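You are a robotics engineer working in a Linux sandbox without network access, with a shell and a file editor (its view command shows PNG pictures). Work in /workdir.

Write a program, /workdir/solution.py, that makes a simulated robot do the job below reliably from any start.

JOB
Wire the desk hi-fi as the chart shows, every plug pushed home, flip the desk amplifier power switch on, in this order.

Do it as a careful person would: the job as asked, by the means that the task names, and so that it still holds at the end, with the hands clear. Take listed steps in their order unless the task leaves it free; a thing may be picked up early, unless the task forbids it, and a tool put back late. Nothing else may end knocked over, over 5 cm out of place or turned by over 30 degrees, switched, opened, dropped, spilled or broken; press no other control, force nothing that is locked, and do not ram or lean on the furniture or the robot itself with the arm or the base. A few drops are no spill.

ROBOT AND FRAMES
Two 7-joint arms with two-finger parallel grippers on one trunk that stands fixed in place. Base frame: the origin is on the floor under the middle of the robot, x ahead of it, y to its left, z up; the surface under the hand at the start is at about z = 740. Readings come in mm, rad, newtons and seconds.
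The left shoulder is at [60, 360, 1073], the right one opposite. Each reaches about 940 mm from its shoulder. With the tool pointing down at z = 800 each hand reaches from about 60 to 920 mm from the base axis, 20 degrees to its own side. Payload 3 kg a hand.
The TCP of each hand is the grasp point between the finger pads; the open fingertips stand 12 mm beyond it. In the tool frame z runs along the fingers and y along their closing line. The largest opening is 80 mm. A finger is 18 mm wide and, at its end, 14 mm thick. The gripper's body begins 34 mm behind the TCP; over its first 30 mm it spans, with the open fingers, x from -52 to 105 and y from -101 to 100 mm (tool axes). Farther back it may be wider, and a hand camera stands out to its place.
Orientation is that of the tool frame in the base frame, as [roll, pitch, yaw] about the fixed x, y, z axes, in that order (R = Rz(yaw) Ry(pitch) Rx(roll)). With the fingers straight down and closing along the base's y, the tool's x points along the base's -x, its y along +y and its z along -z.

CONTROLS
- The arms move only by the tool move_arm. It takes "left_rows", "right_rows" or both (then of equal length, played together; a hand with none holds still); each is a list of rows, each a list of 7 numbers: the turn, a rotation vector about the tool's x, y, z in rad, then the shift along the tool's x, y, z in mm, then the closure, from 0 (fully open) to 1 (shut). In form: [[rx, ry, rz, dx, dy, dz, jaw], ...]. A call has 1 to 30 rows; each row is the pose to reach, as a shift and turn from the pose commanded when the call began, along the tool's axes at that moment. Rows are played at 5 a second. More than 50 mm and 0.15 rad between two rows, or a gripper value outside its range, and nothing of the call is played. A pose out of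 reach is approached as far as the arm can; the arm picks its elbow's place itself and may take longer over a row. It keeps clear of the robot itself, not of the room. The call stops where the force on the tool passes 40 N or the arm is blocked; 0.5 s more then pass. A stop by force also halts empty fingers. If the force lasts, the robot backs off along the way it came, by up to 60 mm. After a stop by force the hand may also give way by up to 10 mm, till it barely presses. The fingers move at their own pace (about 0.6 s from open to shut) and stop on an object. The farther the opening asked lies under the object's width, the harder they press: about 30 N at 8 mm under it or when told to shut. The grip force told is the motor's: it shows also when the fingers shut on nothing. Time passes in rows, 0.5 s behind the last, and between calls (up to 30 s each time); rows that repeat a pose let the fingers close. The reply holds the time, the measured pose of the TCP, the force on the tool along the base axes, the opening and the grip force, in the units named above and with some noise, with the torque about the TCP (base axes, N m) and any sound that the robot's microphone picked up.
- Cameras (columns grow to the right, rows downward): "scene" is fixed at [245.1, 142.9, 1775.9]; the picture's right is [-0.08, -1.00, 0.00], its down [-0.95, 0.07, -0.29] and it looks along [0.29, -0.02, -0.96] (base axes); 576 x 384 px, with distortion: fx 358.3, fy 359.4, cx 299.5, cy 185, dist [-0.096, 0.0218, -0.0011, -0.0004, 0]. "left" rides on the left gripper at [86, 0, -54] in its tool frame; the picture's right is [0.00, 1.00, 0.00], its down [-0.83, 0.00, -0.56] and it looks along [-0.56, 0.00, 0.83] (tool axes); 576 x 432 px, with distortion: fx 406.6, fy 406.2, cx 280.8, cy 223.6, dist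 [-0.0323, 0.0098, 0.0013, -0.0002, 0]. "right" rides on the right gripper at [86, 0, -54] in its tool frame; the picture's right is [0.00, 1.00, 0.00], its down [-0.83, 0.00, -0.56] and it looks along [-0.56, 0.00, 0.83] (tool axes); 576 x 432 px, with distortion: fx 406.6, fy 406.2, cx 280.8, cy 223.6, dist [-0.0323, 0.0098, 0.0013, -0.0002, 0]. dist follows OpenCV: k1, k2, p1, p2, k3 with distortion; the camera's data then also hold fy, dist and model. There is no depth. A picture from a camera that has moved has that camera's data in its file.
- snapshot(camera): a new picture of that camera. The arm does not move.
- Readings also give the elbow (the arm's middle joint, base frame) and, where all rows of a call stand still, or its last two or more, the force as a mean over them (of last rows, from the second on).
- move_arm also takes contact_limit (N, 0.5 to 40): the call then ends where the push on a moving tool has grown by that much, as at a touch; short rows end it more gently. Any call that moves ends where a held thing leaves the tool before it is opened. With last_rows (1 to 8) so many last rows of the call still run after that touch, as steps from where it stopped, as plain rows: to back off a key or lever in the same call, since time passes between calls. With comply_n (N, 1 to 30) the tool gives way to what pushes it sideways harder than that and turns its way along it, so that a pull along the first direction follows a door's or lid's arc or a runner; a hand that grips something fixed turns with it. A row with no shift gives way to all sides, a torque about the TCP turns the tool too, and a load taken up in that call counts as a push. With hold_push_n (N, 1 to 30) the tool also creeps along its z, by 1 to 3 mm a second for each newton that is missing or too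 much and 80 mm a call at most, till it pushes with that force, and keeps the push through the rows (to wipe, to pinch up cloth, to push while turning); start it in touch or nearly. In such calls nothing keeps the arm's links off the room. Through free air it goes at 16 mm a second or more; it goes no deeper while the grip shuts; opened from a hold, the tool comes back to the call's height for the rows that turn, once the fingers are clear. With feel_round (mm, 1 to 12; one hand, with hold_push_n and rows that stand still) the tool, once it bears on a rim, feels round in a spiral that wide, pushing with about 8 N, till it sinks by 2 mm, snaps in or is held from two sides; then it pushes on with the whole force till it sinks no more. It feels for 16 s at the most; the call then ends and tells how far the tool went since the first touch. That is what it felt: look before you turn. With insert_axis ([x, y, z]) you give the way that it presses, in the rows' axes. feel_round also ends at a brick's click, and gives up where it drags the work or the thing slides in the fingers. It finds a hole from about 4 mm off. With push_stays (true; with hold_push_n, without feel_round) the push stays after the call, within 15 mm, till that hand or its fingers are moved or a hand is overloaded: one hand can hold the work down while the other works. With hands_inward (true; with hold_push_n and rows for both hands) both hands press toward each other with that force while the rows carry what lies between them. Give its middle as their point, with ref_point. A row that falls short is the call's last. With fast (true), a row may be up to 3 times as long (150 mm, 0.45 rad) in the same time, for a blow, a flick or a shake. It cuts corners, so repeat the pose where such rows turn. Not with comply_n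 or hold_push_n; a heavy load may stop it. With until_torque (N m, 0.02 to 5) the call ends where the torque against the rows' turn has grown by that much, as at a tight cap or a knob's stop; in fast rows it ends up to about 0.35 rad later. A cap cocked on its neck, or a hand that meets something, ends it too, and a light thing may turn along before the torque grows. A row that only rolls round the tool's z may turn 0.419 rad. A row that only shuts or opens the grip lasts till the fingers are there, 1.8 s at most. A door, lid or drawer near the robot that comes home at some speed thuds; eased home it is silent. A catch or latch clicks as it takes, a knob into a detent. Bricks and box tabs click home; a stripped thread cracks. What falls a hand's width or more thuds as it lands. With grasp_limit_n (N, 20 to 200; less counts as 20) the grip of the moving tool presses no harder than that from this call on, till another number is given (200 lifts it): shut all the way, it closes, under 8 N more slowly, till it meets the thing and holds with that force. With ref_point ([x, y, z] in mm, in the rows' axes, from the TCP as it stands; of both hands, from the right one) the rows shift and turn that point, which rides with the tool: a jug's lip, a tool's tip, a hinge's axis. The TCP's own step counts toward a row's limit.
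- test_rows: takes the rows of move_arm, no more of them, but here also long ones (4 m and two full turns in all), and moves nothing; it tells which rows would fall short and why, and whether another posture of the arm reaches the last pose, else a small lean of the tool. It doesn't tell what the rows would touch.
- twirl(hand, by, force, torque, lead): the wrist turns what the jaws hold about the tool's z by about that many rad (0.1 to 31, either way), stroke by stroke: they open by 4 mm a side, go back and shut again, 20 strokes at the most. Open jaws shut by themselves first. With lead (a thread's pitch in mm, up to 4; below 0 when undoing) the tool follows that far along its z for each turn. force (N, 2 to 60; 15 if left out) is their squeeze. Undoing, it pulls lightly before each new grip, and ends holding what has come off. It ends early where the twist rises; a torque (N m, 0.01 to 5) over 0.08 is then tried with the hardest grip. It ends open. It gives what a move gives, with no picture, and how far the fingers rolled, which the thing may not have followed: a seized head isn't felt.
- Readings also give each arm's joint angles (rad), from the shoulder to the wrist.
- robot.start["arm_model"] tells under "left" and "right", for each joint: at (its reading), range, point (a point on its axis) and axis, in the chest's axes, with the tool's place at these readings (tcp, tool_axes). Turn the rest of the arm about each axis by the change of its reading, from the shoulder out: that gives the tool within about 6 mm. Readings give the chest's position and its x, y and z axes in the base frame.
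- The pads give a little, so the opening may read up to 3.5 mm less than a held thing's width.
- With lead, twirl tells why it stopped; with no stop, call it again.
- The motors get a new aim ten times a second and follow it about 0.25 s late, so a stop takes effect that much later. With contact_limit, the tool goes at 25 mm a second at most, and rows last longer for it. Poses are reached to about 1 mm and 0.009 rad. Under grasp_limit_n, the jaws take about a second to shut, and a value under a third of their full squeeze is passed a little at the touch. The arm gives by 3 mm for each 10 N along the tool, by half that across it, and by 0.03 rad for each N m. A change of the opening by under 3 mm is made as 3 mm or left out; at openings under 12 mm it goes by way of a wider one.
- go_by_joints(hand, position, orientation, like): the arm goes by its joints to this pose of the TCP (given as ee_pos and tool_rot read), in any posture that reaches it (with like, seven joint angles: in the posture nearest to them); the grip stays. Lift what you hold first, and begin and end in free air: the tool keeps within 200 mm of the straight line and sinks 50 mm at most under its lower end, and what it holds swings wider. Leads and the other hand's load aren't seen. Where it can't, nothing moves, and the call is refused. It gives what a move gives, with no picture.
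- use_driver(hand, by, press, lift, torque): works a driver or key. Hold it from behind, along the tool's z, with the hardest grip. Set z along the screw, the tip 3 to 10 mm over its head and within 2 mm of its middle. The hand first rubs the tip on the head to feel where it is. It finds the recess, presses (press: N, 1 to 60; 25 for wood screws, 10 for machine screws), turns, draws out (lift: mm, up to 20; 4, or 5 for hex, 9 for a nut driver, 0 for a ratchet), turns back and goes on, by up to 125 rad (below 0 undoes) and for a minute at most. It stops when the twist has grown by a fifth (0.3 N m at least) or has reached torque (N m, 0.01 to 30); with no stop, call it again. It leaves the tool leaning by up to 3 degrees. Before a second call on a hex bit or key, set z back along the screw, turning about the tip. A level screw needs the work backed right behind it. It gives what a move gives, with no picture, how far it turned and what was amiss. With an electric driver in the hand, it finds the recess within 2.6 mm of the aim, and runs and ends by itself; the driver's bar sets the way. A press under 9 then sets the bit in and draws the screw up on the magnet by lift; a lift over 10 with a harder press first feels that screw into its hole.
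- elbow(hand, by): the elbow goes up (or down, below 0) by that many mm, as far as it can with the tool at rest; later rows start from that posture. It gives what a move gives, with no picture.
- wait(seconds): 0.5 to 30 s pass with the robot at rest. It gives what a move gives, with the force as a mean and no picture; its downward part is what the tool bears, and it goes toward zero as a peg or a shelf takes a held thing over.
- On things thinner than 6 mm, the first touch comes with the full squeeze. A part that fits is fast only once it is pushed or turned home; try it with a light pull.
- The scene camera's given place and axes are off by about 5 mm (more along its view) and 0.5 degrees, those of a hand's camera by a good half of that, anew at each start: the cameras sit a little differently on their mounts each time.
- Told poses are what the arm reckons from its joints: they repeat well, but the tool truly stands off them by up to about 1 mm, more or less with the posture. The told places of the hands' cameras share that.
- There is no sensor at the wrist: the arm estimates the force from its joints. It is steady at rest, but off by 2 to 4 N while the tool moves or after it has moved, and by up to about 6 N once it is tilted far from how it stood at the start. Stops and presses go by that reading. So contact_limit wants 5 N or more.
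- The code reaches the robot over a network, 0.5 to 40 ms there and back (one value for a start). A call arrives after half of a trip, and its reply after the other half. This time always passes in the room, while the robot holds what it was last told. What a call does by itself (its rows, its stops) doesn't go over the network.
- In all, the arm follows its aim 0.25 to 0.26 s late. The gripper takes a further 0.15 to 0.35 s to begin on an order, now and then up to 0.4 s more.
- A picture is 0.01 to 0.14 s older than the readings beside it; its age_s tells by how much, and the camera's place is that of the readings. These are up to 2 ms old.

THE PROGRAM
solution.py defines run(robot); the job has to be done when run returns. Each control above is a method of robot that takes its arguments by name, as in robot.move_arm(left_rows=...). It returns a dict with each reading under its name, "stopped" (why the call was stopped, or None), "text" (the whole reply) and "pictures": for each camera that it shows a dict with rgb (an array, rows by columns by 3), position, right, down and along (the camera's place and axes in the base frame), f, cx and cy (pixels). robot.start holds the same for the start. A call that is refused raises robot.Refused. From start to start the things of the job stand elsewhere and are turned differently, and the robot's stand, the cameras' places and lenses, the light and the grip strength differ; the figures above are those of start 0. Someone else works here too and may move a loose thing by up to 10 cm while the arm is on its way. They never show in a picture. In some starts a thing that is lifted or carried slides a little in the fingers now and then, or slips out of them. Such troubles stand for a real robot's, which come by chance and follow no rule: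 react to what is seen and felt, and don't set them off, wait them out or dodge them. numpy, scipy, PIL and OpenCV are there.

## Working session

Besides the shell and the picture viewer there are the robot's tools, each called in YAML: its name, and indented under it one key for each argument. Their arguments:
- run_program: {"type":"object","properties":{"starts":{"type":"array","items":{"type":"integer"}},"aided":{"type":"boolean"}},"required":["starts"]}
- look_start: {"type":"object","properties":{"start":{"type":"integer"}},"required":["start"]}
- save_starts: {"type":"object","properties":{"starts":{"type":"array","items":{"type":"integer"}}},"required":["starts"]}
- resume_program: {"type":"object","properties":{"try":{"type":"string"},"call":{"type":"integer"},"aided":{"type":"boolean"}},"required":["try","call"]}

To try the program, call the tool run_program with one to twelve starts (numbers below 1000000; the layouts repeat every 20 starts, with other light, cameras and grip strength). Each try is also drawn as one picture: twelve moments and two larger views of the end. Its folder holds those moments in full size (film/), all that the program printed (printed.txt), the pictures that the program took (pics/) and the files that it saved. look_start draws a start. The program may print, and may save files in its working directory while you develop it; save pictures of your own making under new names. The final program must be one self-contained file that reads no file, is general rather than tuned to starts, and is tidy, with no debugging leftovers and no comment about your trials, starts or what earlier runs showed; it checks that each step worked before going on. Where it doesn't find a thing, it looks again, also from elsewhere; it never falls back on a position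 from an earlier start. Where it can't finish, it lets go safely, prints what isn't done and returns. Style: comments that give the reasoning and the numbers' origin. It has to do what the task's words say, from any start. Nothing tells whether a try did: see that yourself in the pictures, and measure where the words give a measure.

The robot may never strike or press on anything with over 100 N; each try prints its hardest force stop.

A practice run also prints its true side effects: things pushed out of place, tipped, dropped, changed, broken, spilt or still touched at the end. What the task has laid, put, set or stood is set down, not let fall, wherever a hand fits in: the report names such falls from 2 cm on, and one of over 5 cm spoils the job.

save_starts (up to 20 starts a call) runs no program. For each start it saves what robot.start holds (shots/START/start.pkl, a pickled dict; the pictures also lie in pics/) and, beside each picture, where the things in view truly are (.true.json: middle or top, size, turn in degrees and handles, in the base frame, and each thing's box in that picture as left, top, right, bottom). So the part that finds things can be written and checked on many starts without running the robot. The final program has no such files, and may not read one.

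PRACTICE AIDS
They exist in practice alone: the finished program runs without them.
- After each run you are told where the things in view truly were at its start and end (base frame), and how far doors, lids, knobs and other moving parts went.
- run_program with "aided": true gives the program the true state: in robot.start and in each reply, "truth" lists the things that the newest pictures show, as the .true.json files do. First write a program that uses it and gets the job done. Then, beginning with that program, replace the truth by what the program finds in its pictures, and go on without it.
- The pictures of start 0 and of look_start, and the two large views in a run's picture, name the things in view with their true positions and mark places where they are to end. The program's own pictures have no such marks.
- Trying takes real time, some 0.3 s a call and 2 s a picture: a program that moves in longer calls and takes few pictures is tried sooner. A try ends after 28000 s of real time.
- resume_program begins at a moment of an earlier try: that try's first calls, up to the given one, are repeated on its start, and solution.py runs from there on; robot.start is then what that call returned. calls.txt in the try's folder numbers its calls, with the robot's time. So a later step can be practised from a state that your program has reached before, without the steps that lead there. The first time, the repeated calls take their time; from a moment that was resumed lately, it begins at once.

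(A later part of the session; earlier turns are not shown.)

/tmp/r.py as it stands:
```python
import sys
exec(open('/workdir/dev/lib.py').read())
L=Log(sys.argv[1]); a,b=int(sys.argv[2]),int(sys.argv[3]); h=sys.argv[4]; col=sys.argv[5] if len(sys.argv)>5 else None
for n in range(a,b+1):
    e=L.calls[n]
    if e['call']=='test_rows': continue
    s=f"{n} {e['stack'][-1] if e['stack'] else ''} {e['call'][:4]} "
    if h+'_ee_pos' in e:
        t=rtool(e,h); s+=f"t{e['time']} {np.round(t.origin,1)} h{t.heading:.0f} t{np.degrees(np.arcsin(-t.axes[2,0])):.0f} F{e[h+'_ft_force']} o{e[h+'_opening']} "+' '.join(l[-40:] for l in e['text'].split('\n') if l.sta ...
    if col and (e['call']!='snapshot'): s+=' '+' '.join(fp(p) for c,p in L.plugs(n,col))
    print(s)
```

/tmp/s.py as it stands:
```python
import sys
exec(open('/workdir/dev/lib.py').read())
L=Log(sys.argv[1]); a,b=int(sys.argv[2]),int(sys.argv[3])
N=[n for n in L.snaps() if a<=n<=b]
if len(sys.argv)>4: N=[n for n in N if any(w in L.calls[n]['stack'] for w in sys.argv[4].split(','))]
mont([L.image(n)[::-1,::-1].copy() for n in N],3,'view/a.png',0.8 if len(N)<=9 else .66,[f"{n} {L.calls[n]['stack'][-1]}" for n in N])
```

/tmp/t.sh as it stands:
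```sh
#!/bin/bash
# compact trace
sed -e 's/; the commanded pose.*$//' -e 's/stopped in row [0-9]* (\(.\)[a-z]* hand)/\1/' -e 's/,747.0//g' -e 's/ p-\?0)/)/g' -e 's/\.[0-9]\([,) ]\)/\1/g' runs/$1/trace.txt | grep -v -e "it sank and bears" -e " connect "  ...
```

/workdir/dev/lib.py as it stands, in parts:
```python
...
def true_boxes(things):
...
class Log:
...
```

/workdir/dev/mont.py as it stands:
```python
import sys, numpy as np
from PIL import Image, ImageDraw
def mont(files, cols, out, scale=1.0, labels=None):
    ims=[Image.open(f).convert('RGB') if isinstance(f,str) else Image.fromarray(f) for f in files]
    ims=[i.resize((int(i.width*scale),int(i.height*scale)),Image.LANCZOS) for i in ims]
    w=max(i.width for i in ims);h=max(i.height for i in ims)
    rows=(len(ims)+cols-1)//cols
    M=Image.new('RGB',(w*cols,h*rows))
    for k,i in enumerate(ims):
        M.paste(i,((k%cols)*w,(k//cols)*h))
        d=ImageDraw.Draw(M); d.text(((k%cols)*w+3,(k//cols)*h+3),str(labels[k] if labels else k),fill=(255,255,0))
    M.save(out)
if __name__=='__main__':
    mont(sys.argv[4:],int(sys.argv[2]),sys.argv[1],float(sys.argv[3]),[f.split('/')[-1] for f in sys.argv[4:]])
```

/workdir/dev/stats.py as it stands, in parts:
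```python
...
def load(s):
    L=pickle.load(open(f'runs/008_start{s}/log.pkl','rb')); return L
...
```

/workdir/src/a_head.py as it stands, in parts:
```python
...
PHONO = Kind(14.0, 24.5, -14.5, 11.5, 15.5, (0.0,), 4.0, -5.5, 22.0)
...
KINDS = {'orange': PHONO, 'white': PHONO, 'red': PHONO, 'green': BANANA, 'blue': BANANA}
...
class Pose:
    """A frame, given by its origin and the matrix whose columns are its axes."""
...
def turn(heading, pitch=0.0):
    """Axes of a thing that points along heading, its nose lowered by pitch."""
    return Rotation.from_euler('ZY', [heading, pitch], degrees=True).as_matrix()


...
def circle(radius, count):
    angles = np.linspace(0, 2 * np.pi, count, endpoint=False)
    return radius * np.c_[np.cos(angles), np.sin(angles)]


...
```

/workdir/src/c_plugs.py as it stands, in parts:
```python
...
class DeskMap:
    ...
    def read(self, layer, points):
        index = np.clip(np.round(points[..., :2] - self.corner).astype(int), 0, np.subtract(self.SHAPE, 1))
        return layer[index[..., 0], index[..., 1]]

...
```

View /workdir/view/a.png

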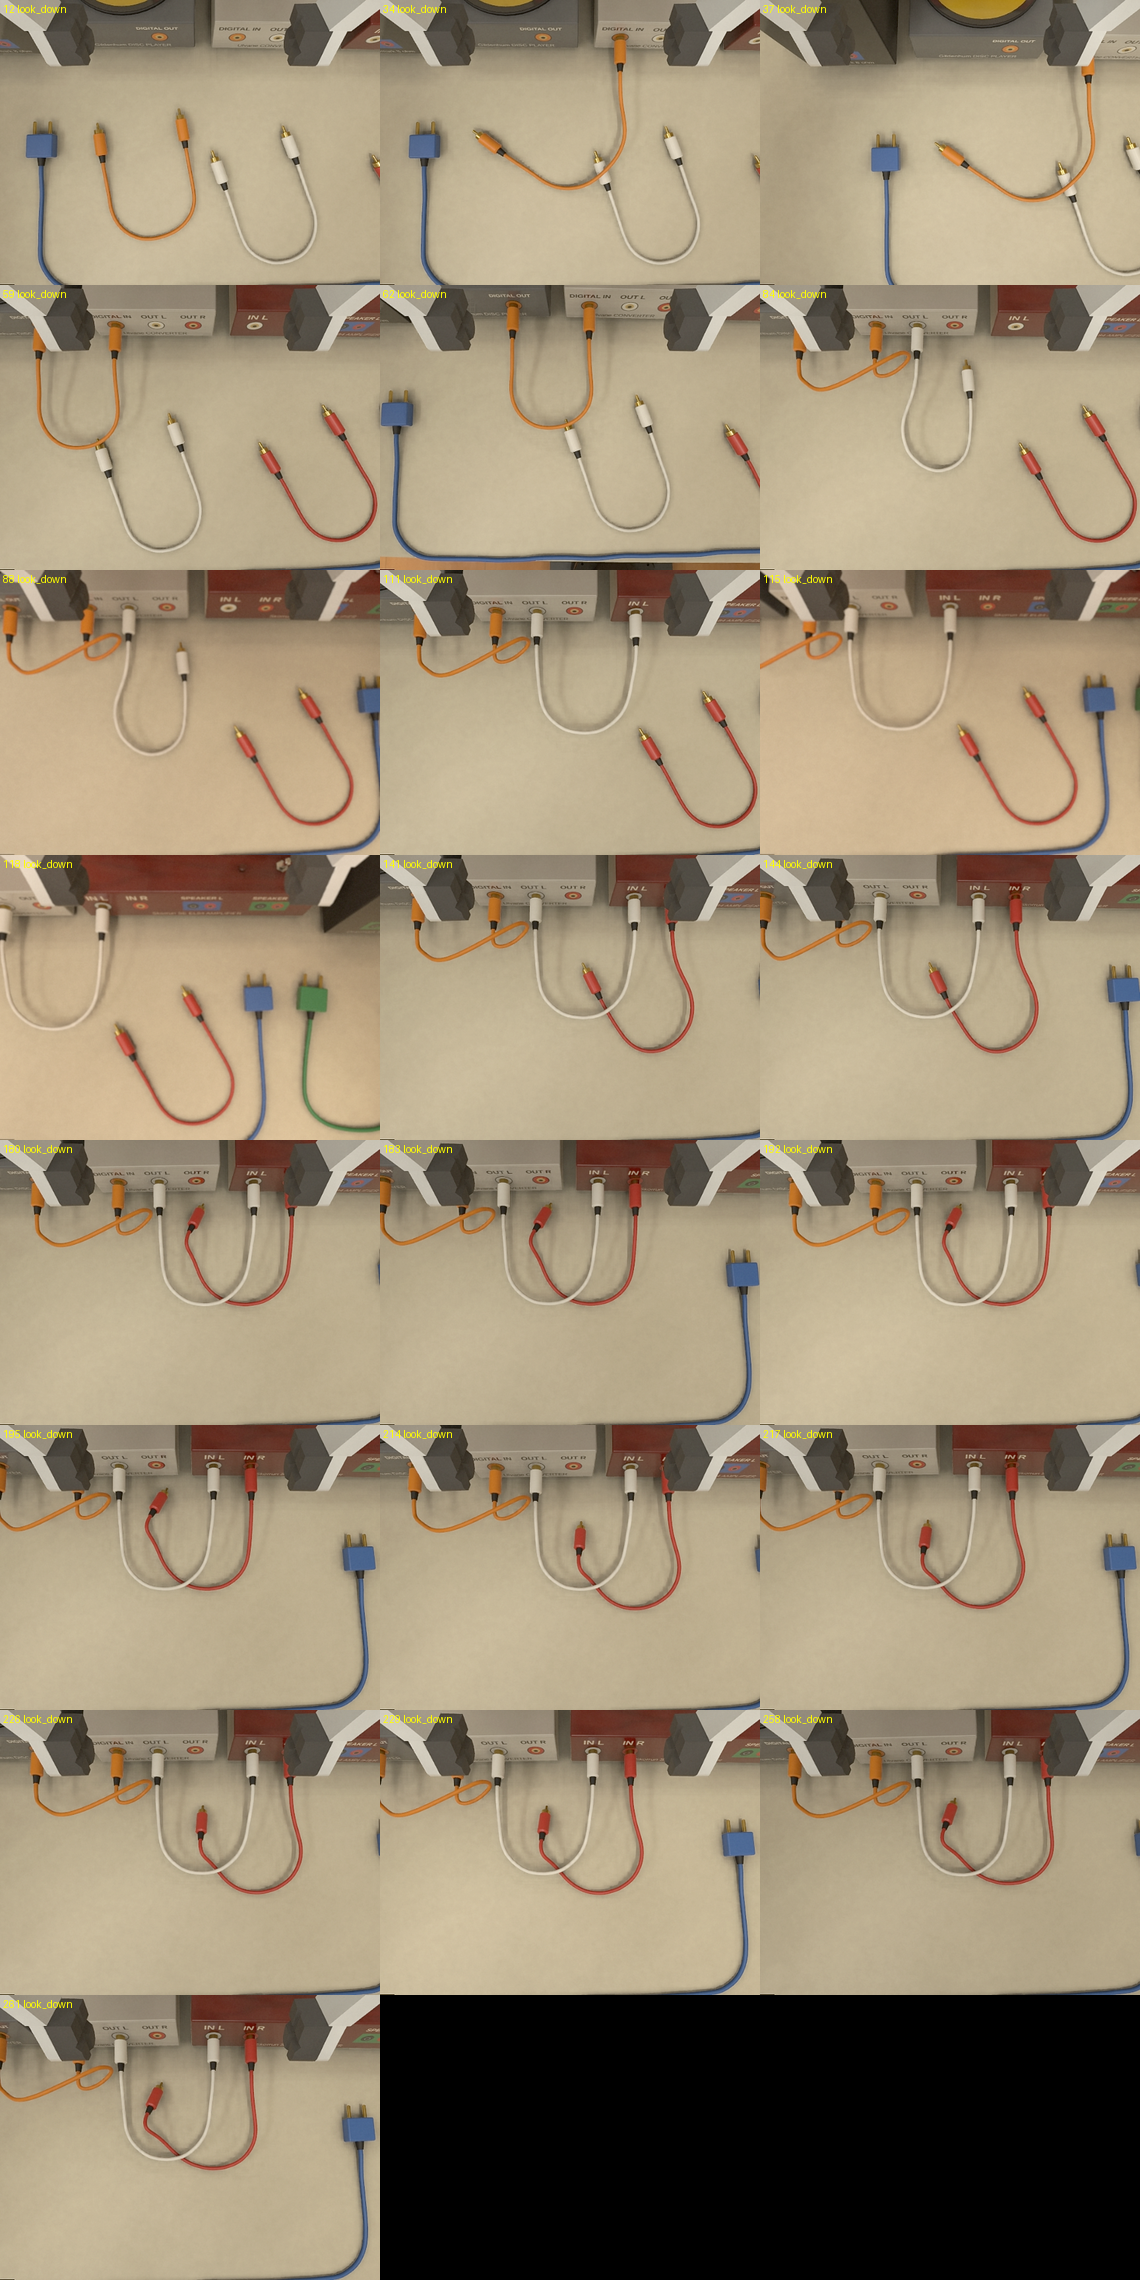

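```bash
cd /workdir && python3 /tmp/r.py 011_start4 153 176 left red; python3 /tmp/s.py 011_start4 66 178 measure_hold,sticks_out,insert; /tmp/t.sh 011_start15
```

```text
153 take move t210.7 [499.3   9.4 755.7] h26 t22 F[-1.2, 0.4, -0.2] o12.2  (507.0,12.0,747.0 h26 p-0) (584.0,-77.0,776.0 h-0 p-0)
154 lift move t212.5 [498.6   9.1 801.9] h26 t22 F[-1.1, 0.3, 0.0] o12.2  (506.0,12.0,793.0 h26 p-0) (584.0,-77.0,776.0 h-0 p-0)
155 measure_hold move t214.8 [498.5  32.6 806.1] h-0 t-12 F[-1.0, -0.8, 0.3] o12.2  (500.0,33.0,794.0 h9 p34) (584.0,-77.0,776.0 h-0 p-0)
156 measure_hold snap 
157 insert move t217.3 [544.4  32.8 785.9] h-0 t32 F[0.9, 0.1, -0.5] o12.2  (554.0,33.0,779.0 h-3 p-10) (584.0,-77.0,776.0 h-0 p-0)
158 insert move t218.6 [557.5  33.1 785.7] h-0 t32 F[-0.1, 1.2, -0.9] o12.2  (567.0,33.0,779.0 h-3 p-11) (584.0,-77.0,776.0 h-0 p-0)
159 push move t236.3 [566.4  31.9 785.9] h-0 t32 F[-7.9, 2.3, 0.0] o12.2  since the first touch: [0.4, -1.5, 0.6] (576.0,32.0,779.0 h-3 p-13) (584.0,-77.0,776.0 h-0 p-0)
160 insert move t238.0 [544.8  31.2 786.7] h-0 t32 F[0.5, -0.1, -1.2] o12.2  (554.0,31.0,780.0 h-3 p-13) (584.0,-77.0,776.0 h-0 p-0)
161 measure_hold move t240.6 [497.5  48.  806.1] h-0 t-12 F[0.5, -0.9, -0.5] o12.2  (499.0,49.0,795.0 h8 p32) (584.0,-77.0,776.0 h-0 p-0)
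162 measure_hold snap 
163 insert move t242.7 [546.1  33.1 784.7] h-1 t23 F[-0.4, 1.2, 0.4] o12.2  (554.0,34.0,776.0 h-1 p-3) (584.0,-77.0,776.0 h-0 p-0)
164 insert move t244.0 [559.3  32.8 782.1] h-1 t23 F[-0.9, 0.3, -0.7] o12.2  (568.0,33.0,774.0 h-1 p-3) (584.0,-77.0,776.0 h0 p-1)
165 push move t261.7 [573.   33.6 789.5] h-1 t23 F[-10.0, 0.9, -1.6] o12.2 t since the first touch: [3.8, 0.4, 6.5] (580.0,34.0,779.0 h2 p8) (584.0,-77.0,776.0 h0 p-1)
166 insert move t263.4 [556.2  36.9 789.3] h-0 t23 F[7.7, 3.5, -2.7] o12.6  (563.0,38.0,779.0 h3 p8) (584.0,-77.0,776.0 h0 p-1)
167 measure_hold move t265.5 [494.   15.2 807.6] h-1 t-12 F[0.7, -0.5, 0.3] o12.6  (494.0,16.0,795.0 h10 p42) (584.0,-77.0,776.0 h0 p-1)
168 measure_hold snap 
169 insert move t267.9 [545.7  33.  784.1] h-0 t29 F[-1.8, 0.2, 0.5] o12.6  (554.0,33.0,775.0 h1 p1) (584.0,-77.0,776.0 h0 p-1)
170 insert move t269.2 [554.6  31.1 787.2] h-1 t29 F[-9.4, 0.5, -0.6] o12.6  (563.0,31.0,779.0 h-1 p-1) (584.0,-77.0,776.0 h0 p-1)
171 push move t277.9 [567.3  31.9 787.5] h-1 t29 F[-1.7, -1.3, -1.1] o12.6  since the first touch: [12.7, 0.6, 0.2] (575.0,32.0,780.0 h-1 p-6) (584.0,-77.0,776.0 h0 p-1)
172 insert snap 
173 push move t280.5 [568.8  31.  785.1] h-1 t28 F[-29.0, 3.8, -2.0] o12.6  (575.0,32.0,778.0 h-3 p-10) (584.0,-77.0,776.0 h0 p-1)
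174 let_go move t282.6 [568.7  30.9 785.2] h-1 t28 F[-0.9, 0.1, -1.2] o25.5  (566.0,29.0,751.0 h-8 p24) (584.0,-77.0,776.0 h0 p-1)
175 let_go move t284.2 [574.7  32.  817.8] h-1 t29 F[0.0, 0.4, 0.2] o25.5  (566.0,29.0,751.0 h-8 p24) (584.0,-77.0,776.0 h0 p-1)
176 look_at_socket move t285.7 [536.   33.5 835.9] h-0 t8 F[0.9, 0.5, -0.3] o80.1  (566.0,29.0,751.0 h-8 p24) (584.0,-77.0,776.0 h0 p-1)

#9-12 find_plug orange converter -> [P(485,199 h32) .] | #12-13 choose_grasp -> G(c0 P(480,196,755 h32 p22) o30 firm=True) | #15-22 take -> [P(-1,0,10 h0 p-22) True] | #22-24 measure_hold -> P(-1,0,10 h0 p-22) | #26-27 push -> True | #29-35 sticks_out orange converter -> nan | #39-40 push -> False | #35-42 press_home orange converter 2 -> False | #42-48 sticks_out orange converter -> nan | 
#48-51 find_plug orange player -> [P(440,338 h101) .] | #51-52 choose_grasp -> G(c0 P(441,333,755 h101 p22) o30 firm=True) | #54-61 take -> [P(-1,-0,10 h-0 p-22) True] | #61-63 measure_hold -> P(-1,-0,10 h-0 p-22) | #65-66 push -> True | #68-70 sticks_out orange player -> 0.2 | 
#70-73 find_plug white converter -> [P(566,131 h-8) .] | #73-74 choose_grasp -> G(c3 P(561,132,755 h-8 p22) o30 firm=True) | #87-94 take -> [P(-1,-0,9 h-0 p-22) True] | #94-96 measure_hold -> P(-1,-0,9 h-0 p-22) | #98-99 push -> True | #101-103 sticks_out white converter -> None | #101-103 confirm white converter True !! the white plug is not in the converter | 
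#103-106 find_plug white converter -> [P(529,76 h-49) .] | #106-107 choose_grasp -> G(c0 P(525,80,755 h-49 p22) o30 firm=True) | #107-120 locate_socket white converter !! the white socket of the converter does not show | 
#120-123 find_plug white converter -> [P(636,197 h-11) .] | #123-123 choose_grasp -> None | 
#123-126 find_plug white amplifier -> [P(529,76 h-49) .] | #126-127 choose_grasp -> G(c0 P(525,80,755 h-49 p22) o30 firm=True) | #129-136 take -> [P(-1,0,9 h0 p-22) True] | #136-138 measure_hold -> P(-1,0,9 h0 p-22) | #140-141 push -> True | #143-145 sticks_out white amplifier -> 0.9 | 
#145-148 find_plug white converter -> [P(636,197 h-8) .] | #148-148 choose_grasp -> None | 
#149-155 find_plug red amplifier -> [P(556,-91 h-11) .] | #155-156 choose_grasp -> G(c0 P(551,-90,755 h-11 p22) o30 firm=True) | #158-165 take -> [P(-2,0,10 h0 p-22) True] | #165-167 measure_hold -> P(-2,0,10 h0 p-22) | #169-170 push -> True | #172-174 sticks_out red amplifier -> -1.6 | 
#175-184 find_plug white converter -> [P(633,190 h-10) .] | #184-185 choose_grasp -> G(c25 P(624,192,755 h-10 p22) o20 firm=True) | #187-189 take !! the white plug does not show where it was | 
#190-199 find_plug white converter -> [P(632,190 h-9) .] | #199-200 choose_grasp -> G(c18 P(627,191,755 h-9 p22) o24 firm=True) | #213-220 take !! the fingers did not close squarely on the white plug | 
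#221-224 find_plug white converter -> [P(635,196 h-7) .] | #224-224 choose_grasp -> None | 
#224-230 find_plug red converter -> [P(582,19 h-56) .] | #230-230 choose_grasp -> None | 
#231-234 find_plug green amplifier -> [P(523,-187 h25) .] | #234-235 choose_grasp -> G(c0 P(515,-191,755 h25 p27) o48 firm=True) | #237-244 take -> [P(-3,0,12 h0 p-27) True] | #244-246 measure_hold -> P(-3,0,12 h0 p-27) | #248-249 push -> True | #251-253 sticks_out green amplifier -> 0.2 | 
#254-257 find_plug white converter -> [P(636,196 h-8) .] | #257-257 choose_grasp -> None | 
#257-263 find_plug red converter -> [P(582,20 h-55) .] | #263-263 choose_grasp -> None | 
#265-268 find_plug green right speaker -> [P(566,-276 h-18) .] | #268-269 choose_grasp -> G(c7 P(549,-270,755 h-18 p27) o48 firm=True) | #271-278 take -> [P(-12,-0,16 h-0 p-27) True] | #278-280 measure_hold -> P(-12,-0,15 h-0 p-27) | #282-283 push -> True | #285-287 sticks_out green right speaker -> -2.5 | 
#288-291 find_plug white converter -> [P(636,197 h-8) .] | #291-291 choose_grasp -> None | 
#291-297 find_plug red converter -> [P(582,19 h-55) .] | #297-297 choose_grasp -> None | 
#297-300 find_plug blue left speaker -> [P(483,435 h2) .] | #300-301 choose_grasp -> G(c8 P(465,434,755 h2 p27) o48 firm=True) | #303-307 take !! the left hand fell short of its aim | 
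#308-311 find_plug white converter -> [P(636,196 h-9) .] | #311-311 choose_grasp -> None | 
#311-317 find_plug red converter -> [P(582,19 h-55) .] | #317-317 choose_grasp -> None | 
#317-320 find_plug blue left speaker -> [P(482,435 h3) .] | #320-321 choose_grasp -> G(c12 P(465,435,755 h-7 p27) o51 firm=True) | #323-328 take !! the left hand fell short of its aim | 
```

View /workdir/view/a.png

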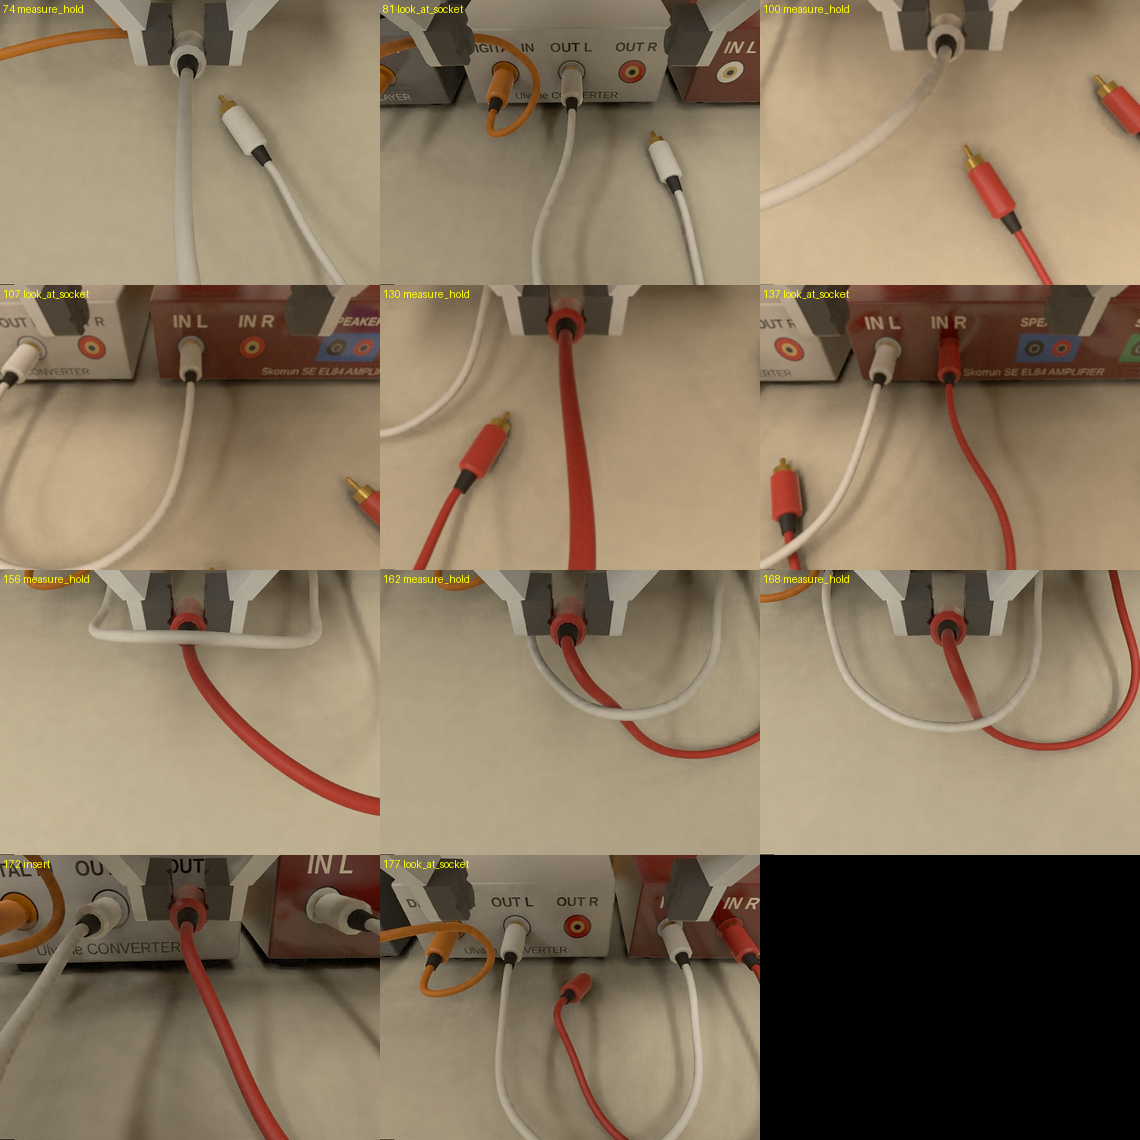

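```bash
cd /workdir && /tmp/t.sh 011_start7 | cut -c1-700; /tmp/t.sh 011_start10 | grep -e '!!' -e False -e nan -e press | cut -c1-900;  /tmp/t.sh 011_start13 | grep -e '!!' -e False -e nan -e press| cut -c1-900; python3 /tmp/r.py 011_start15 303 308 left blue
```

```text
#9-12 find_plug orange converter -> [P(502,86 h8) .] | #12-12 choose_grasp -> None | 
#12-15 find_plug orange player -> [P(488,185 h9) .] | #15-15 choose_grasp -> None | 
#15-21 find_plug white converter -> [P(586,184 h-11) .] | #21-22 choose_grasp -> G(c0 P(581,185,755 h-11 p22) o30 firm=True) | #24-32 take -> [P(-0,0,11 h0 p-22) True] | #32-34 measure_hold -> P(-1,0,10 h0 p-21) | #36-37 push -> True | #39-41 sticks_out white converter -> 0.5 | 
#42-45 find_plug white amplifier -> [P(565,74 h-10) .] | #45-46 choose_grasp -> G(c18 P(554,73,755 h10 p22) o37 firm=True) | #48-55 take -> [P(-7,-0,11 h-0 p-22) True] | #55-57 measure_hold -> P(-7,-0,11 h-0 p-23) | #59-60 push -> True | #62-64 sticks_out white amplifier -> 0.8 | 
#65-71 find_plug orange converter -> [P(494,9 h-19) .] | #71-71 choose_grasp -> None | 
#71-77 find_plug orange player -> [P(532,27 h-56) .] | #77-77 choose_grasp -> None | 
#78-81 find_plug red amplifier -> [P(566,-99 h-2) .] | #81-82 choose_grasp -> G(c3 P(561,-99,755 h-2 p22) o30 firm=True) | #84-91 take -> [P(-1,-0,10 h-0 p-22) True] | #91-93 measure_hold -> P(-2,-0,10 h-0 p-22) | #95-96 push -> True | #98-100 sticks_out red amplifier -> 0.3 | 
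#101-104 find_plug red converter -> [P(578,1 h9) .] | #104-105 choose_grasp -> G(c20 P(576,1,755 h9 p22) o24 firm=True) | #107-114 take -> [P(0,-0,8 h-0 p-22) True] | #114-116 measure_hold -> P(0,-0,8 h-0 p-27) | #118-119 push -> True | #121-123 sticks_out red converter -> 2.1 | 
#123-129 find_plug orange converter -> [P(493,0 h-58) .] | #129-129 choose_grasp -> None | 
#129-135 find_plug orange player -> [P(573,22 h-62) .] | #135-135 choose_grasp -> None | 
#136-139 find_plug green amplifier -> [P(510,-207 h-3) .] | #139-140 choose_grasp -> G(c15 P(492,-206,755 h-3 p27) o42 firm=True) | #142-149 take -> [P(-11,-0,16 h-0 p-27) True] | #149-151 measure_hold -> P(-11,-0,16 h-0 p-27) | #153-154 push -> True | #156-158 sticks_out green amplifier -> 0.3 | 
#158-161 find_plug green right speaker -> [P(513,-336 h-35) .] | #161-162 choose_grasp -> G(c7 P(498,-326,755 h-35 p27) o48 firm=True) | #164-171 take -> [P(-12,0,16 h0 p-27) True] | #171-173 measure_hold -> P(-12,0,16 h0 p-28) | #175-176 push -> True | #178-184 sticks_out green right speaker -> nan | #188-189 push -> False | #189-191 let_go green right speaker P(617,-360,776 h-7) !! the right hand fell short of its aim | #184-191 press_home green right speaker 2 !! the right hand fell short of its aim | #178-191 confirm green right speaker True !! the right hand fell short of its aim | 
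#193-199 find_plug orange converter -> [P(493,0 h-58) .] | #199-199 choose_grasp -> None | 
#199-205 find_plug orange player -> [P(572,23 h-62) .] | #205-205 choose_grasp -> None | 
#205-211 find_plug orange converter -> [P(493,0 h-58) .] | #211-212 choose_grasp -> G(c63 P(490,5,758 h-58 p5) o30 firm=False) | #212-219 take -> [P(-4,0,10 h0 p-5) True] |    #222 ['set_down'] l: the force on the tool changed by as much as was asked | #219-225 set_down P(507,123,757 h0 p5) -> None | 
#225-231 find_plug orange converter -> [P(543,50 h-80) .] | #231-231 choose_grasp -> None | 
#231-234 find_plug orange player -> [P(514,120 h-2) .] | #234-235 choose_grasp -> G(c12 P(502,120,755 h-2 p22) o30 firm=True) | #237-244 take -> [P(-7,0,12 h0 p-22) True] | #244-246 measure_hold -> P(-7,0,12 h0 p-21) | #248-249 push -> True | #251-253 sticks_out orange player -> -0.3 | 
#253-259 find_plug orange converter -> [P(551,56 h-74) .] | #259-260 choose_grasp -> G(c22 P(550,59,755 h-64 p22) o29 firm=True) | #262-269 take -> [P(1,0,9 h0 p-22) True] | #269-271 measure_hold -> P(1,0,8 h0 p-26) | #273-274 push -> True | #276-278 sticks_out orange converter -> None | #276-278 confirm orange converter True !! the orange plug is not in the converter | 
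#278-281 find_plug orange converter -> [P(643,119 h-1) .] | #281-281 choose_grasp -> None | 
#281-284 find_plug blue left speaker -> [P(504,408 h6) .] | #284-285 choose_grasp -> G(c8 P(486,406,755 h6 p27) o48 firm=True) | #287-292 take !! the left hand fell short of its aim | 
#293-296 find_plug orange converter -> [P(643,119 h-1) .] | #296-296 choose_grasp -> None | 
#296-299 find_plug blue left speaker -> [P(504,408 h6) .] | #299-300 choose_grasp -> G(c12 P(487,408,755 h-4 p27) o51 firm=True) | #302-309 take -> [P(-11,-0,16 h-0 p-27) True] | #309-311 measure_hold -> P(-11,-0,16 h-0 p-27) | #313-314 push -> True | #316-318 sticks_out blue left speaker -> -3.8 | 
#318-321 find_plug orange converter -> [P(644,119 h-0) .] | #321-321 choose_grasp -> None | 
#323-326 find_plug blue amplifier -> [P(562,-153 h6) .] | #326-327 choose_grasp -> G(c0 P(553,-154,755 h6 p27) o48 firm=True) | #329-336 take -> [P(-3,-0,11 h-0 p-27) True] | #336-338 measure_hold -> P(-3,-0,11 h-0 p-27) | #340-341 push -> True | #343-345 sticks_out blue amplifier -> -0.0 | 
#346-349 find_plug orange converter -> [P(643,119 h0) .] | #349-349 choose_grasp -> None | 
#349-352 find_plug orange converter -> [P(643,119 h-0) .] | #352-352 choose_grasp -> None | 
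#352-355 find_plug orange converter -> [P(643,119 h-0) .] | #355-355 choose_grasp -> None | 
#31-37 find_plug orange player -> [P(495,287 h74) .] | #37-38 choose_grasp -> G(c0 P(494,281,755 h74 p22) o30 firm=True) | #40-47 take -> [P(-2,-0,10 h-0 p-22) True] | #47-49 measure_hold -> P(-2,-0,10 h-0 p-22) | #51-52 push -> False | #53-55 measure_hold -> P(-2,-0,10 h-0 p-30) | #57-58 push -> True | #60-62 sticks_out orange player -> 1.7 | 
#133-136 find_plug red converter -> [P(548,28 h30) .] | #136-137 choose_grasp -> G(c4 P(543,25,755 h30 p22) o30 firm=True) | #139-146 take -> [P(-1,0,10 h0 p-22) True] | #146-148 measure_hold -> P(-1,0,10 h0 p-27) | #150-151 push -> True | #153-155 sticks_out red converter -> 3.1 | #159-160 push -> False | #155-162 press_home red converter 3 -> False | #162-164 sticks_out red converter -> 2.8 | #168-169 push -> False | #164-171 press_home red converter 2 -> False | #171-173 sticks_out red converter -> 2.7 | #177-178 push -> False | #173-180 press_home red converter 2 -> False | #153-180 confirm red converter True !! the red plug does not go home in the converter | 
#250-253 find_plug blue amplifier -> [P(477,-152 h-11) .] | #253-254 choose_grasp -> G(c0 P(468,-151,755 h-11 p27) o48 firm=True) | #256-263 take -> [P(-3,0,12 h0 p-27) True] | #263-265 measure_hold -> P(-3,0,11 h0 p-26) | #267-268 push -> True | #270-272 sticks_out blue amplifier -> -0.8 | #273-275 sticks_out blue left speaker -> -0.8 | #275-277 sticks_out orange player -> 2.3 | #277-279 sticks_out orange converter -> 0.6 | #279-281 sticks_out white converter -> 1.5 | #281-283 sticks_out red converter -> 2.8 | #287-288 push -> False | #283-290 press_home red converter 2 -> False | #290-292 sticks_out red converter -> 3.2 | #296-297 push -> False | #292-299 press_home red converter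 3 -> False | #299-301 sticks_out red converter -> 3.2 | #305-306 push -> False | #306-308 let_go red converter P(633,33,776 h-0) !! the left hand fell short of its aim | #301-308 press_home red converter 3 !! 
#77-83 find_plug white amplifier -> [P(725,-0 h-21) .] | #83-84 choose_grasp -> G(c0 P(720,1,755 h-21 p22) o30 firm=True) | #86-93 take -> [P(-1,-0,9 h-0 p-22) True] | #93-95 measure_hold -> P(-1,-0,9 h-0 p-22) | #97-98 push -> False | #99-101 measure_hold -> P(-2,-0,8 h-0 p-29) | #103-104 push -> True | #106-108 sticks_out white amplifier -> 3.6 | #112-113 push -> False | #108-115 press_home white amplifier 3 -> False | #115-117 sticks_out white amplifier -> -0.6 |    #118 reach: right hand would fall short: row 1 (row 1: the arm is stretched; short by 44 mm and 0.209 rad; no clear post |    #119 reach: right hand would fall short: row 1 (row 1: the arm is stretched; short by 17 mm and 0.07 rad; no clear postu | 
#211-214 find_plug blue left speaker -> [P(622,403 h9) .] | #214-215 choose_grasp -> G(c8 P(605,400,755 h9 p27) o48 firm=True) | #217-224 take -> [P(-12,-0,16 h-0 p-27) True] | #224-226 measure_hold -> P(-12,-0,14 h-0 p-22) | #224-226 insert blue left speaker P(-12,-0,16 h-0 p-27) !! the blue plug sits too askew in the fingers | #226-231 set_down P(697,445,755 h-2 p22) -> None | 
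#255-263 find_plug blue amplifier -> [P(719,-152 h1) .] | #263-264 choose_grasp -> G(c63 P(710,-152,758 h1 p5) o48 firm=False) | #264-271 take -> [P(-7,0,13 h0 p-5) False] | #271-276 set_down P(708,-103,760 h1 p5) -> None |    #277 reach: right hand would fall short: row 1 (row 1: the arm is stretched; short by 15 mm and 0.052 rad; no clear post | 
#276-280 find_plug blue amplifier -> [P(716,-103 h6) .] | #280-281 choose_grasp -> G(c0 P(707,-104,755 h6 p27) o48 firm=True) | #283-290 take -> [P(-3,0,11 h0 p-27) True] | #290-292 measure_hold -> P(-4,0,11 h0 p-26) | #294-295 push -> True | #297-299 sticks_out blue amplifier -> -0.8 | #300-302 sticks_out blue left speaker -> -1.0 | #302-304 sticks_out orange player -> -0.7 | #304-306 sticks_out orange converter -> -0.2 | #306-308 sticks_out white converter -> 1.2 | #308-310 sticks_out red converter -> 0.3 | #311-313 sticks_out white amplifier -> -1.7 | #313-315 sticks_out red amplifier -> 1.2 | #315-317 sticks_out blue amplifier -> -1.3 | #317-319 sticks_out green amplifier -> 0.8 | #319-321 sticks_out green right speaker -> -0.5 | #321-323 lamp_is_lit  -> False | #335-337 lamp_is_lit  -> True | #321-337 flip_switch  -> None | 
303 look_at_socket snap 
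304 take move t404.2 [465.1 434.9 802.4] h2 t27 F[2.8, -3.1, 3.8] o47.8  (483.0,435.0,747.0 h3 p-0) (446.0,-128.0,747.0 h-10 p2)
305 take snap 
306 take move t405.5 [465.3 435.  802.4] h2 t27 F[2.6, -2.9, 3.8] o47.8  (483.0,435.0,747.0 h3 p-0) (446.0,-128.0,747.0 h-10 p2)
307 take move t406.4 [466.2 434.3 791. ] h2 t27 F[0.3, -0.4, 2.3] o47.8 shoulder); short by 10.0 mm and 0.0 rad) (483.0,435.0,747.0 h3 p-0) (446.0,-128.0,747.0 h-10 p2)
308 get_clear move t407.5 [451.1 434.7 822.1] h2 t27 F[1.3, -3.2, 2.5] o47.8  (483.0,435.0,747.0 h3 p-0) (446.0,-128.0,747.0 h-10 p2)
```

```bash
cd /workdir; cat > /tmp/l.py <<'E'
exec(open('/workdir/dev/lib.py').read())
for r in ('011_start0','011_start4','011_start15','011_start7','011_start10','011_start13'):
    L=Log(r)
    for e in L.calls:
        if e['call']=='move_arm':
            for l in e['text'].split('\n'):
                if 'out of reach' in l or 'longer' in l:
                    h=l.split()[0]; print(r,e['n'],e['stack'][-1],l[40:200],e[h+'_joint angles'],e[h+'_elbow'],e[h+'_ee_pos'])
E
python3 /tmp/l.py; python3 /tmp/r.py 011_start7 184 191 right green;python3 /tmp/r.py 011_start10 301 308 left red
```

```text
011_start15 307 take r as the arm can: row 2 (row 2: joint 6 at its end (1 is at the shoulder); short by 10.0 mm and 0.0 rad) [-0.468, 0.433, 0.23, 2.838, -0.026, -0.576, -0.216] [252.0, 436.0, 1326.2] [466.2, 434.3, 791.0]
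011_start15 328 take r as the arm can: row 2 (row 2: joint 6 at its end (1 is at the shoulder); short by 4.0 mm and 0.0 rad) [-0.777, 0.555, 0.478, 2.801, 0.017, -0.572, -0.555] [250.1, 493.0, 1302.8] [465.8, 436.4, 771.4]
011_start7 291 take r as the arm can: row 3 (row 3: joint 6 at its end (1 is at the shoulder); short by 9.0 mm and 0.0 rad) [-0.187, 0.469, 0.087, 2.777, 0.059, -0.574, -0.08] [274.2, 393.1, 1318.0] [488.0, 405.9, 782.2]
011_start7 292 take r as the arm can: row 3 (row 3: joint 6 at its end (1 is at the shoulder); short by 4.0 mm and 0.0 rad) [-0.136, 0.485, 0.031, 2.766, 0.021, -0.569, -0.037] [278.9, 386.8, 1313.8] [488.7, 406.2, 777.1]
184 look_at_socket snap 
185 press_home move t247.5 [ 583.  -355.6  811.8] h-7 t27 F[-0.8, -0.3, -1.3] o24.4  (638.0,-220.0,776.0 h-0 p-0) (634.0,-363.0,776.0 h-6 p0)
186 press_home move t248.4 [ 582.4 -356.7  798.9] h-7 t27 F[-1.4, 0.3, -1.2] o24.4  (638.0,-220.0,776.0 h-0 p-0) (634.0,-363.0,776.0 h-6 p0)
187 press_home move t250.2 [ 583.5 -356.1  782.1] h-8 t27 F[-0.2, -1.3, -1.2] o24.4  (638.0,-220.0,776.0 h-0 p-0) (634.0,-363.0,776.0 h-6 p0)
188 press_home move t251.9 [ 583.4 -356.4  782.2] h-8 t27 F[-0.3, -2.6, -1.3] o3.9  (638.0,-220.0,776.0 h-0 p-0) (634.0,-363.0,776.0 h-6 p0)
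189 push move t254.4 [ 592.4 -356.1  779.2] h-8 t26 F[-26.7, 2.6, -0.9] o3.9  (638.0,-220.0,776.0 h-0 p-0) (635.0,-364.0,776.0 h-5 p0)
190 let_go move t257.7 [ 586.9 -356.4  779.2] h-8 t26 F[-0.7, -0.8, -1.9] o42.9  (638.0,-220.0,776.0 h-0 p-0) (635.0,-364.0,776.0 h-5 p0)
191 let_go move t259.2 [ 598.2 -357.8  812.5] h-8 t27 F[-0.8, -0.8, -1.6] o42.9  (638.0,-220.0,776.0 h-0 p-0) (635.0,-364.0,776.0 h-5 p0)
301 look_at_socket snap 
302 press_home move t457.2 [600.7  33.  812.3] h0 t22 F[-1.9, -1.6, 1.2] o24.2  (634.0,33.0,775.0 h1 p-4) (626.0,-81.0,776.0 h-4 p-1)
303 press_home move t458.1 [600.1  34.4 799.7] h0 t22 F[-0.4, -1.7, 1.0] o24.2  (634.0,33.0,775.0 h1 p-4) (626.0,-81.0,776.0 h-4 p-1)
304 press_home move t459.8 [600.   33.3 781.4] h-0 t22 F[0.9, -0.4, 0.5] o24.2  (634.0,33.0,775.0 h1 p-4) (626.0,-81.0,776.0 h-4 p-1)
305 press_home move t461.5 [600.1  33.3 782.4] h-0 t22 F[0.9, -0.6, 0.5] o4.7  (634.0,34.0,775.0 h-1 p-4) (626.0,-81.0,776.0 h-4 p-1)
306 push move t464.0 [605.4  31.7 786.2] h-0 t21 F[-29.5, 4.6, 13.9] o2.2  (634.0,33.0,774.0 h1 p-4) (626.0,-81.0,776.0 h-4 p-1)
307 let_go move t467.1 [602.9  31.5 786.9] h-0 t21 F[-0.4, 0.2, -0.1] o25.1  (634.0,33.0,776.0 h2 p-1) (626.0,-81.0,776.0 h-4 p-1)
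308 let_go move t468.6 [609.6  33.3 811.2] h-0 t22 F[0.7, 0.0, -1.5] o25.1  (634.0,33.0,776.0 h2 p-1) (626.0,-81.0,776.0 h-4 p-1)
```

```bash
cd /workdir && cat > /tmp/lay.py <<'E'
exec(open('/workdir/dev/lib.py').read())
COL={'orange':(240,140,30),'white':(255,255,255),'red':(220,30,30),'green':(30,160,70),'blue':(40,80,230)}
ims=[]
for k in range(20):
    th=[]
    for c in ('scene','left','right'):
        j=json.load(open(f'shots/{k}/pics/000_{c}.true.json'))
        for t in (j if isinstance(j,list) else j['things']):
            if not any(u['name']==t['name'] and np.allclose(u.get('centre',0),t.get('centre',0),atol=2) for u in th): th.append(t)
    amp=true_boxes(th)['amplifier']; y0=amp.origin[1]; x0=amp.origin[0]
    im=np.full((200,460,3),120,np.uint8)
    px=lambda p:(int(260-(p[1]-y0-50)*.45),int(15+(x0-p[0])*.45))
    cv2.line(im,(0,15),(460,15),(0,0,0),1)
    for c,ys in {'orange':(355,262),'white':(216,105),'red':(174,63),'green':(-80,-215),'blue':(540,-5)}.items():
        for y in ys: cv2.circle(im,px((x0,y0+y)),3,COL[c],-1)
        if c!='blue':
            m=np.mean(ys); r=abs(ys[0]-ys[1])/2; d=135 if c!='green' else 150
            pts=[(x0,y0+ys[0])]+[(x0-d+r-r*np.sin(a),y0+m+r*np.cos(a)) for a in np.linspace(0,np.pi,9)]+[(x0,y0+ys[1])]
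            cv2.polylines(im,[np.array([px(p) for p in pts])],False,tuple(int(.4*v+.6*120) for v in COL[c]),1)
    for c in COL:
        P=[Pose(t['centre'],turn(t['yaw']+90)) for t in th if t['name'].startswith(c) and 'plug' in t['name']]
        for p in P: cv2.line(im,px(p([-15,0,0])),px(p([20,0,0])),COL[c],5 if KINDS[c] is PHONO else 11)
        if len(P)==2:
            P.sort(key=lambda p:-p.origin[1]); r=np.linalg.norm(P[0].origin-P[1].origin)/2
            d={'blue':160,'green':135}.get(c,115); f=Pose((P[0].origin+P[1].origin)/2,P[0].axes); rr=min(r,60)
            pts=[P[0].origin]+[f([-d+rr-rr*np.sin(a),np.sign(np.cos(a)+1e-9)*(r-rr)+rr*np.cos(a),0]) for a in np.linspace(0,np.pi,12)]+[P[1].origin]
            cv2.polylines(im,[np.array([px(p) for p in pts])],False,COL[c],2)
    cv2.line(im,px((370,900)),px((370,-900)),(60,40,20),1)
    ims.append(im)
mont(ims,3,'view/a.png',1,[str(k) for k in range(20)])
E
python3 /tmp/lay.py
```

```text
(no output)
```

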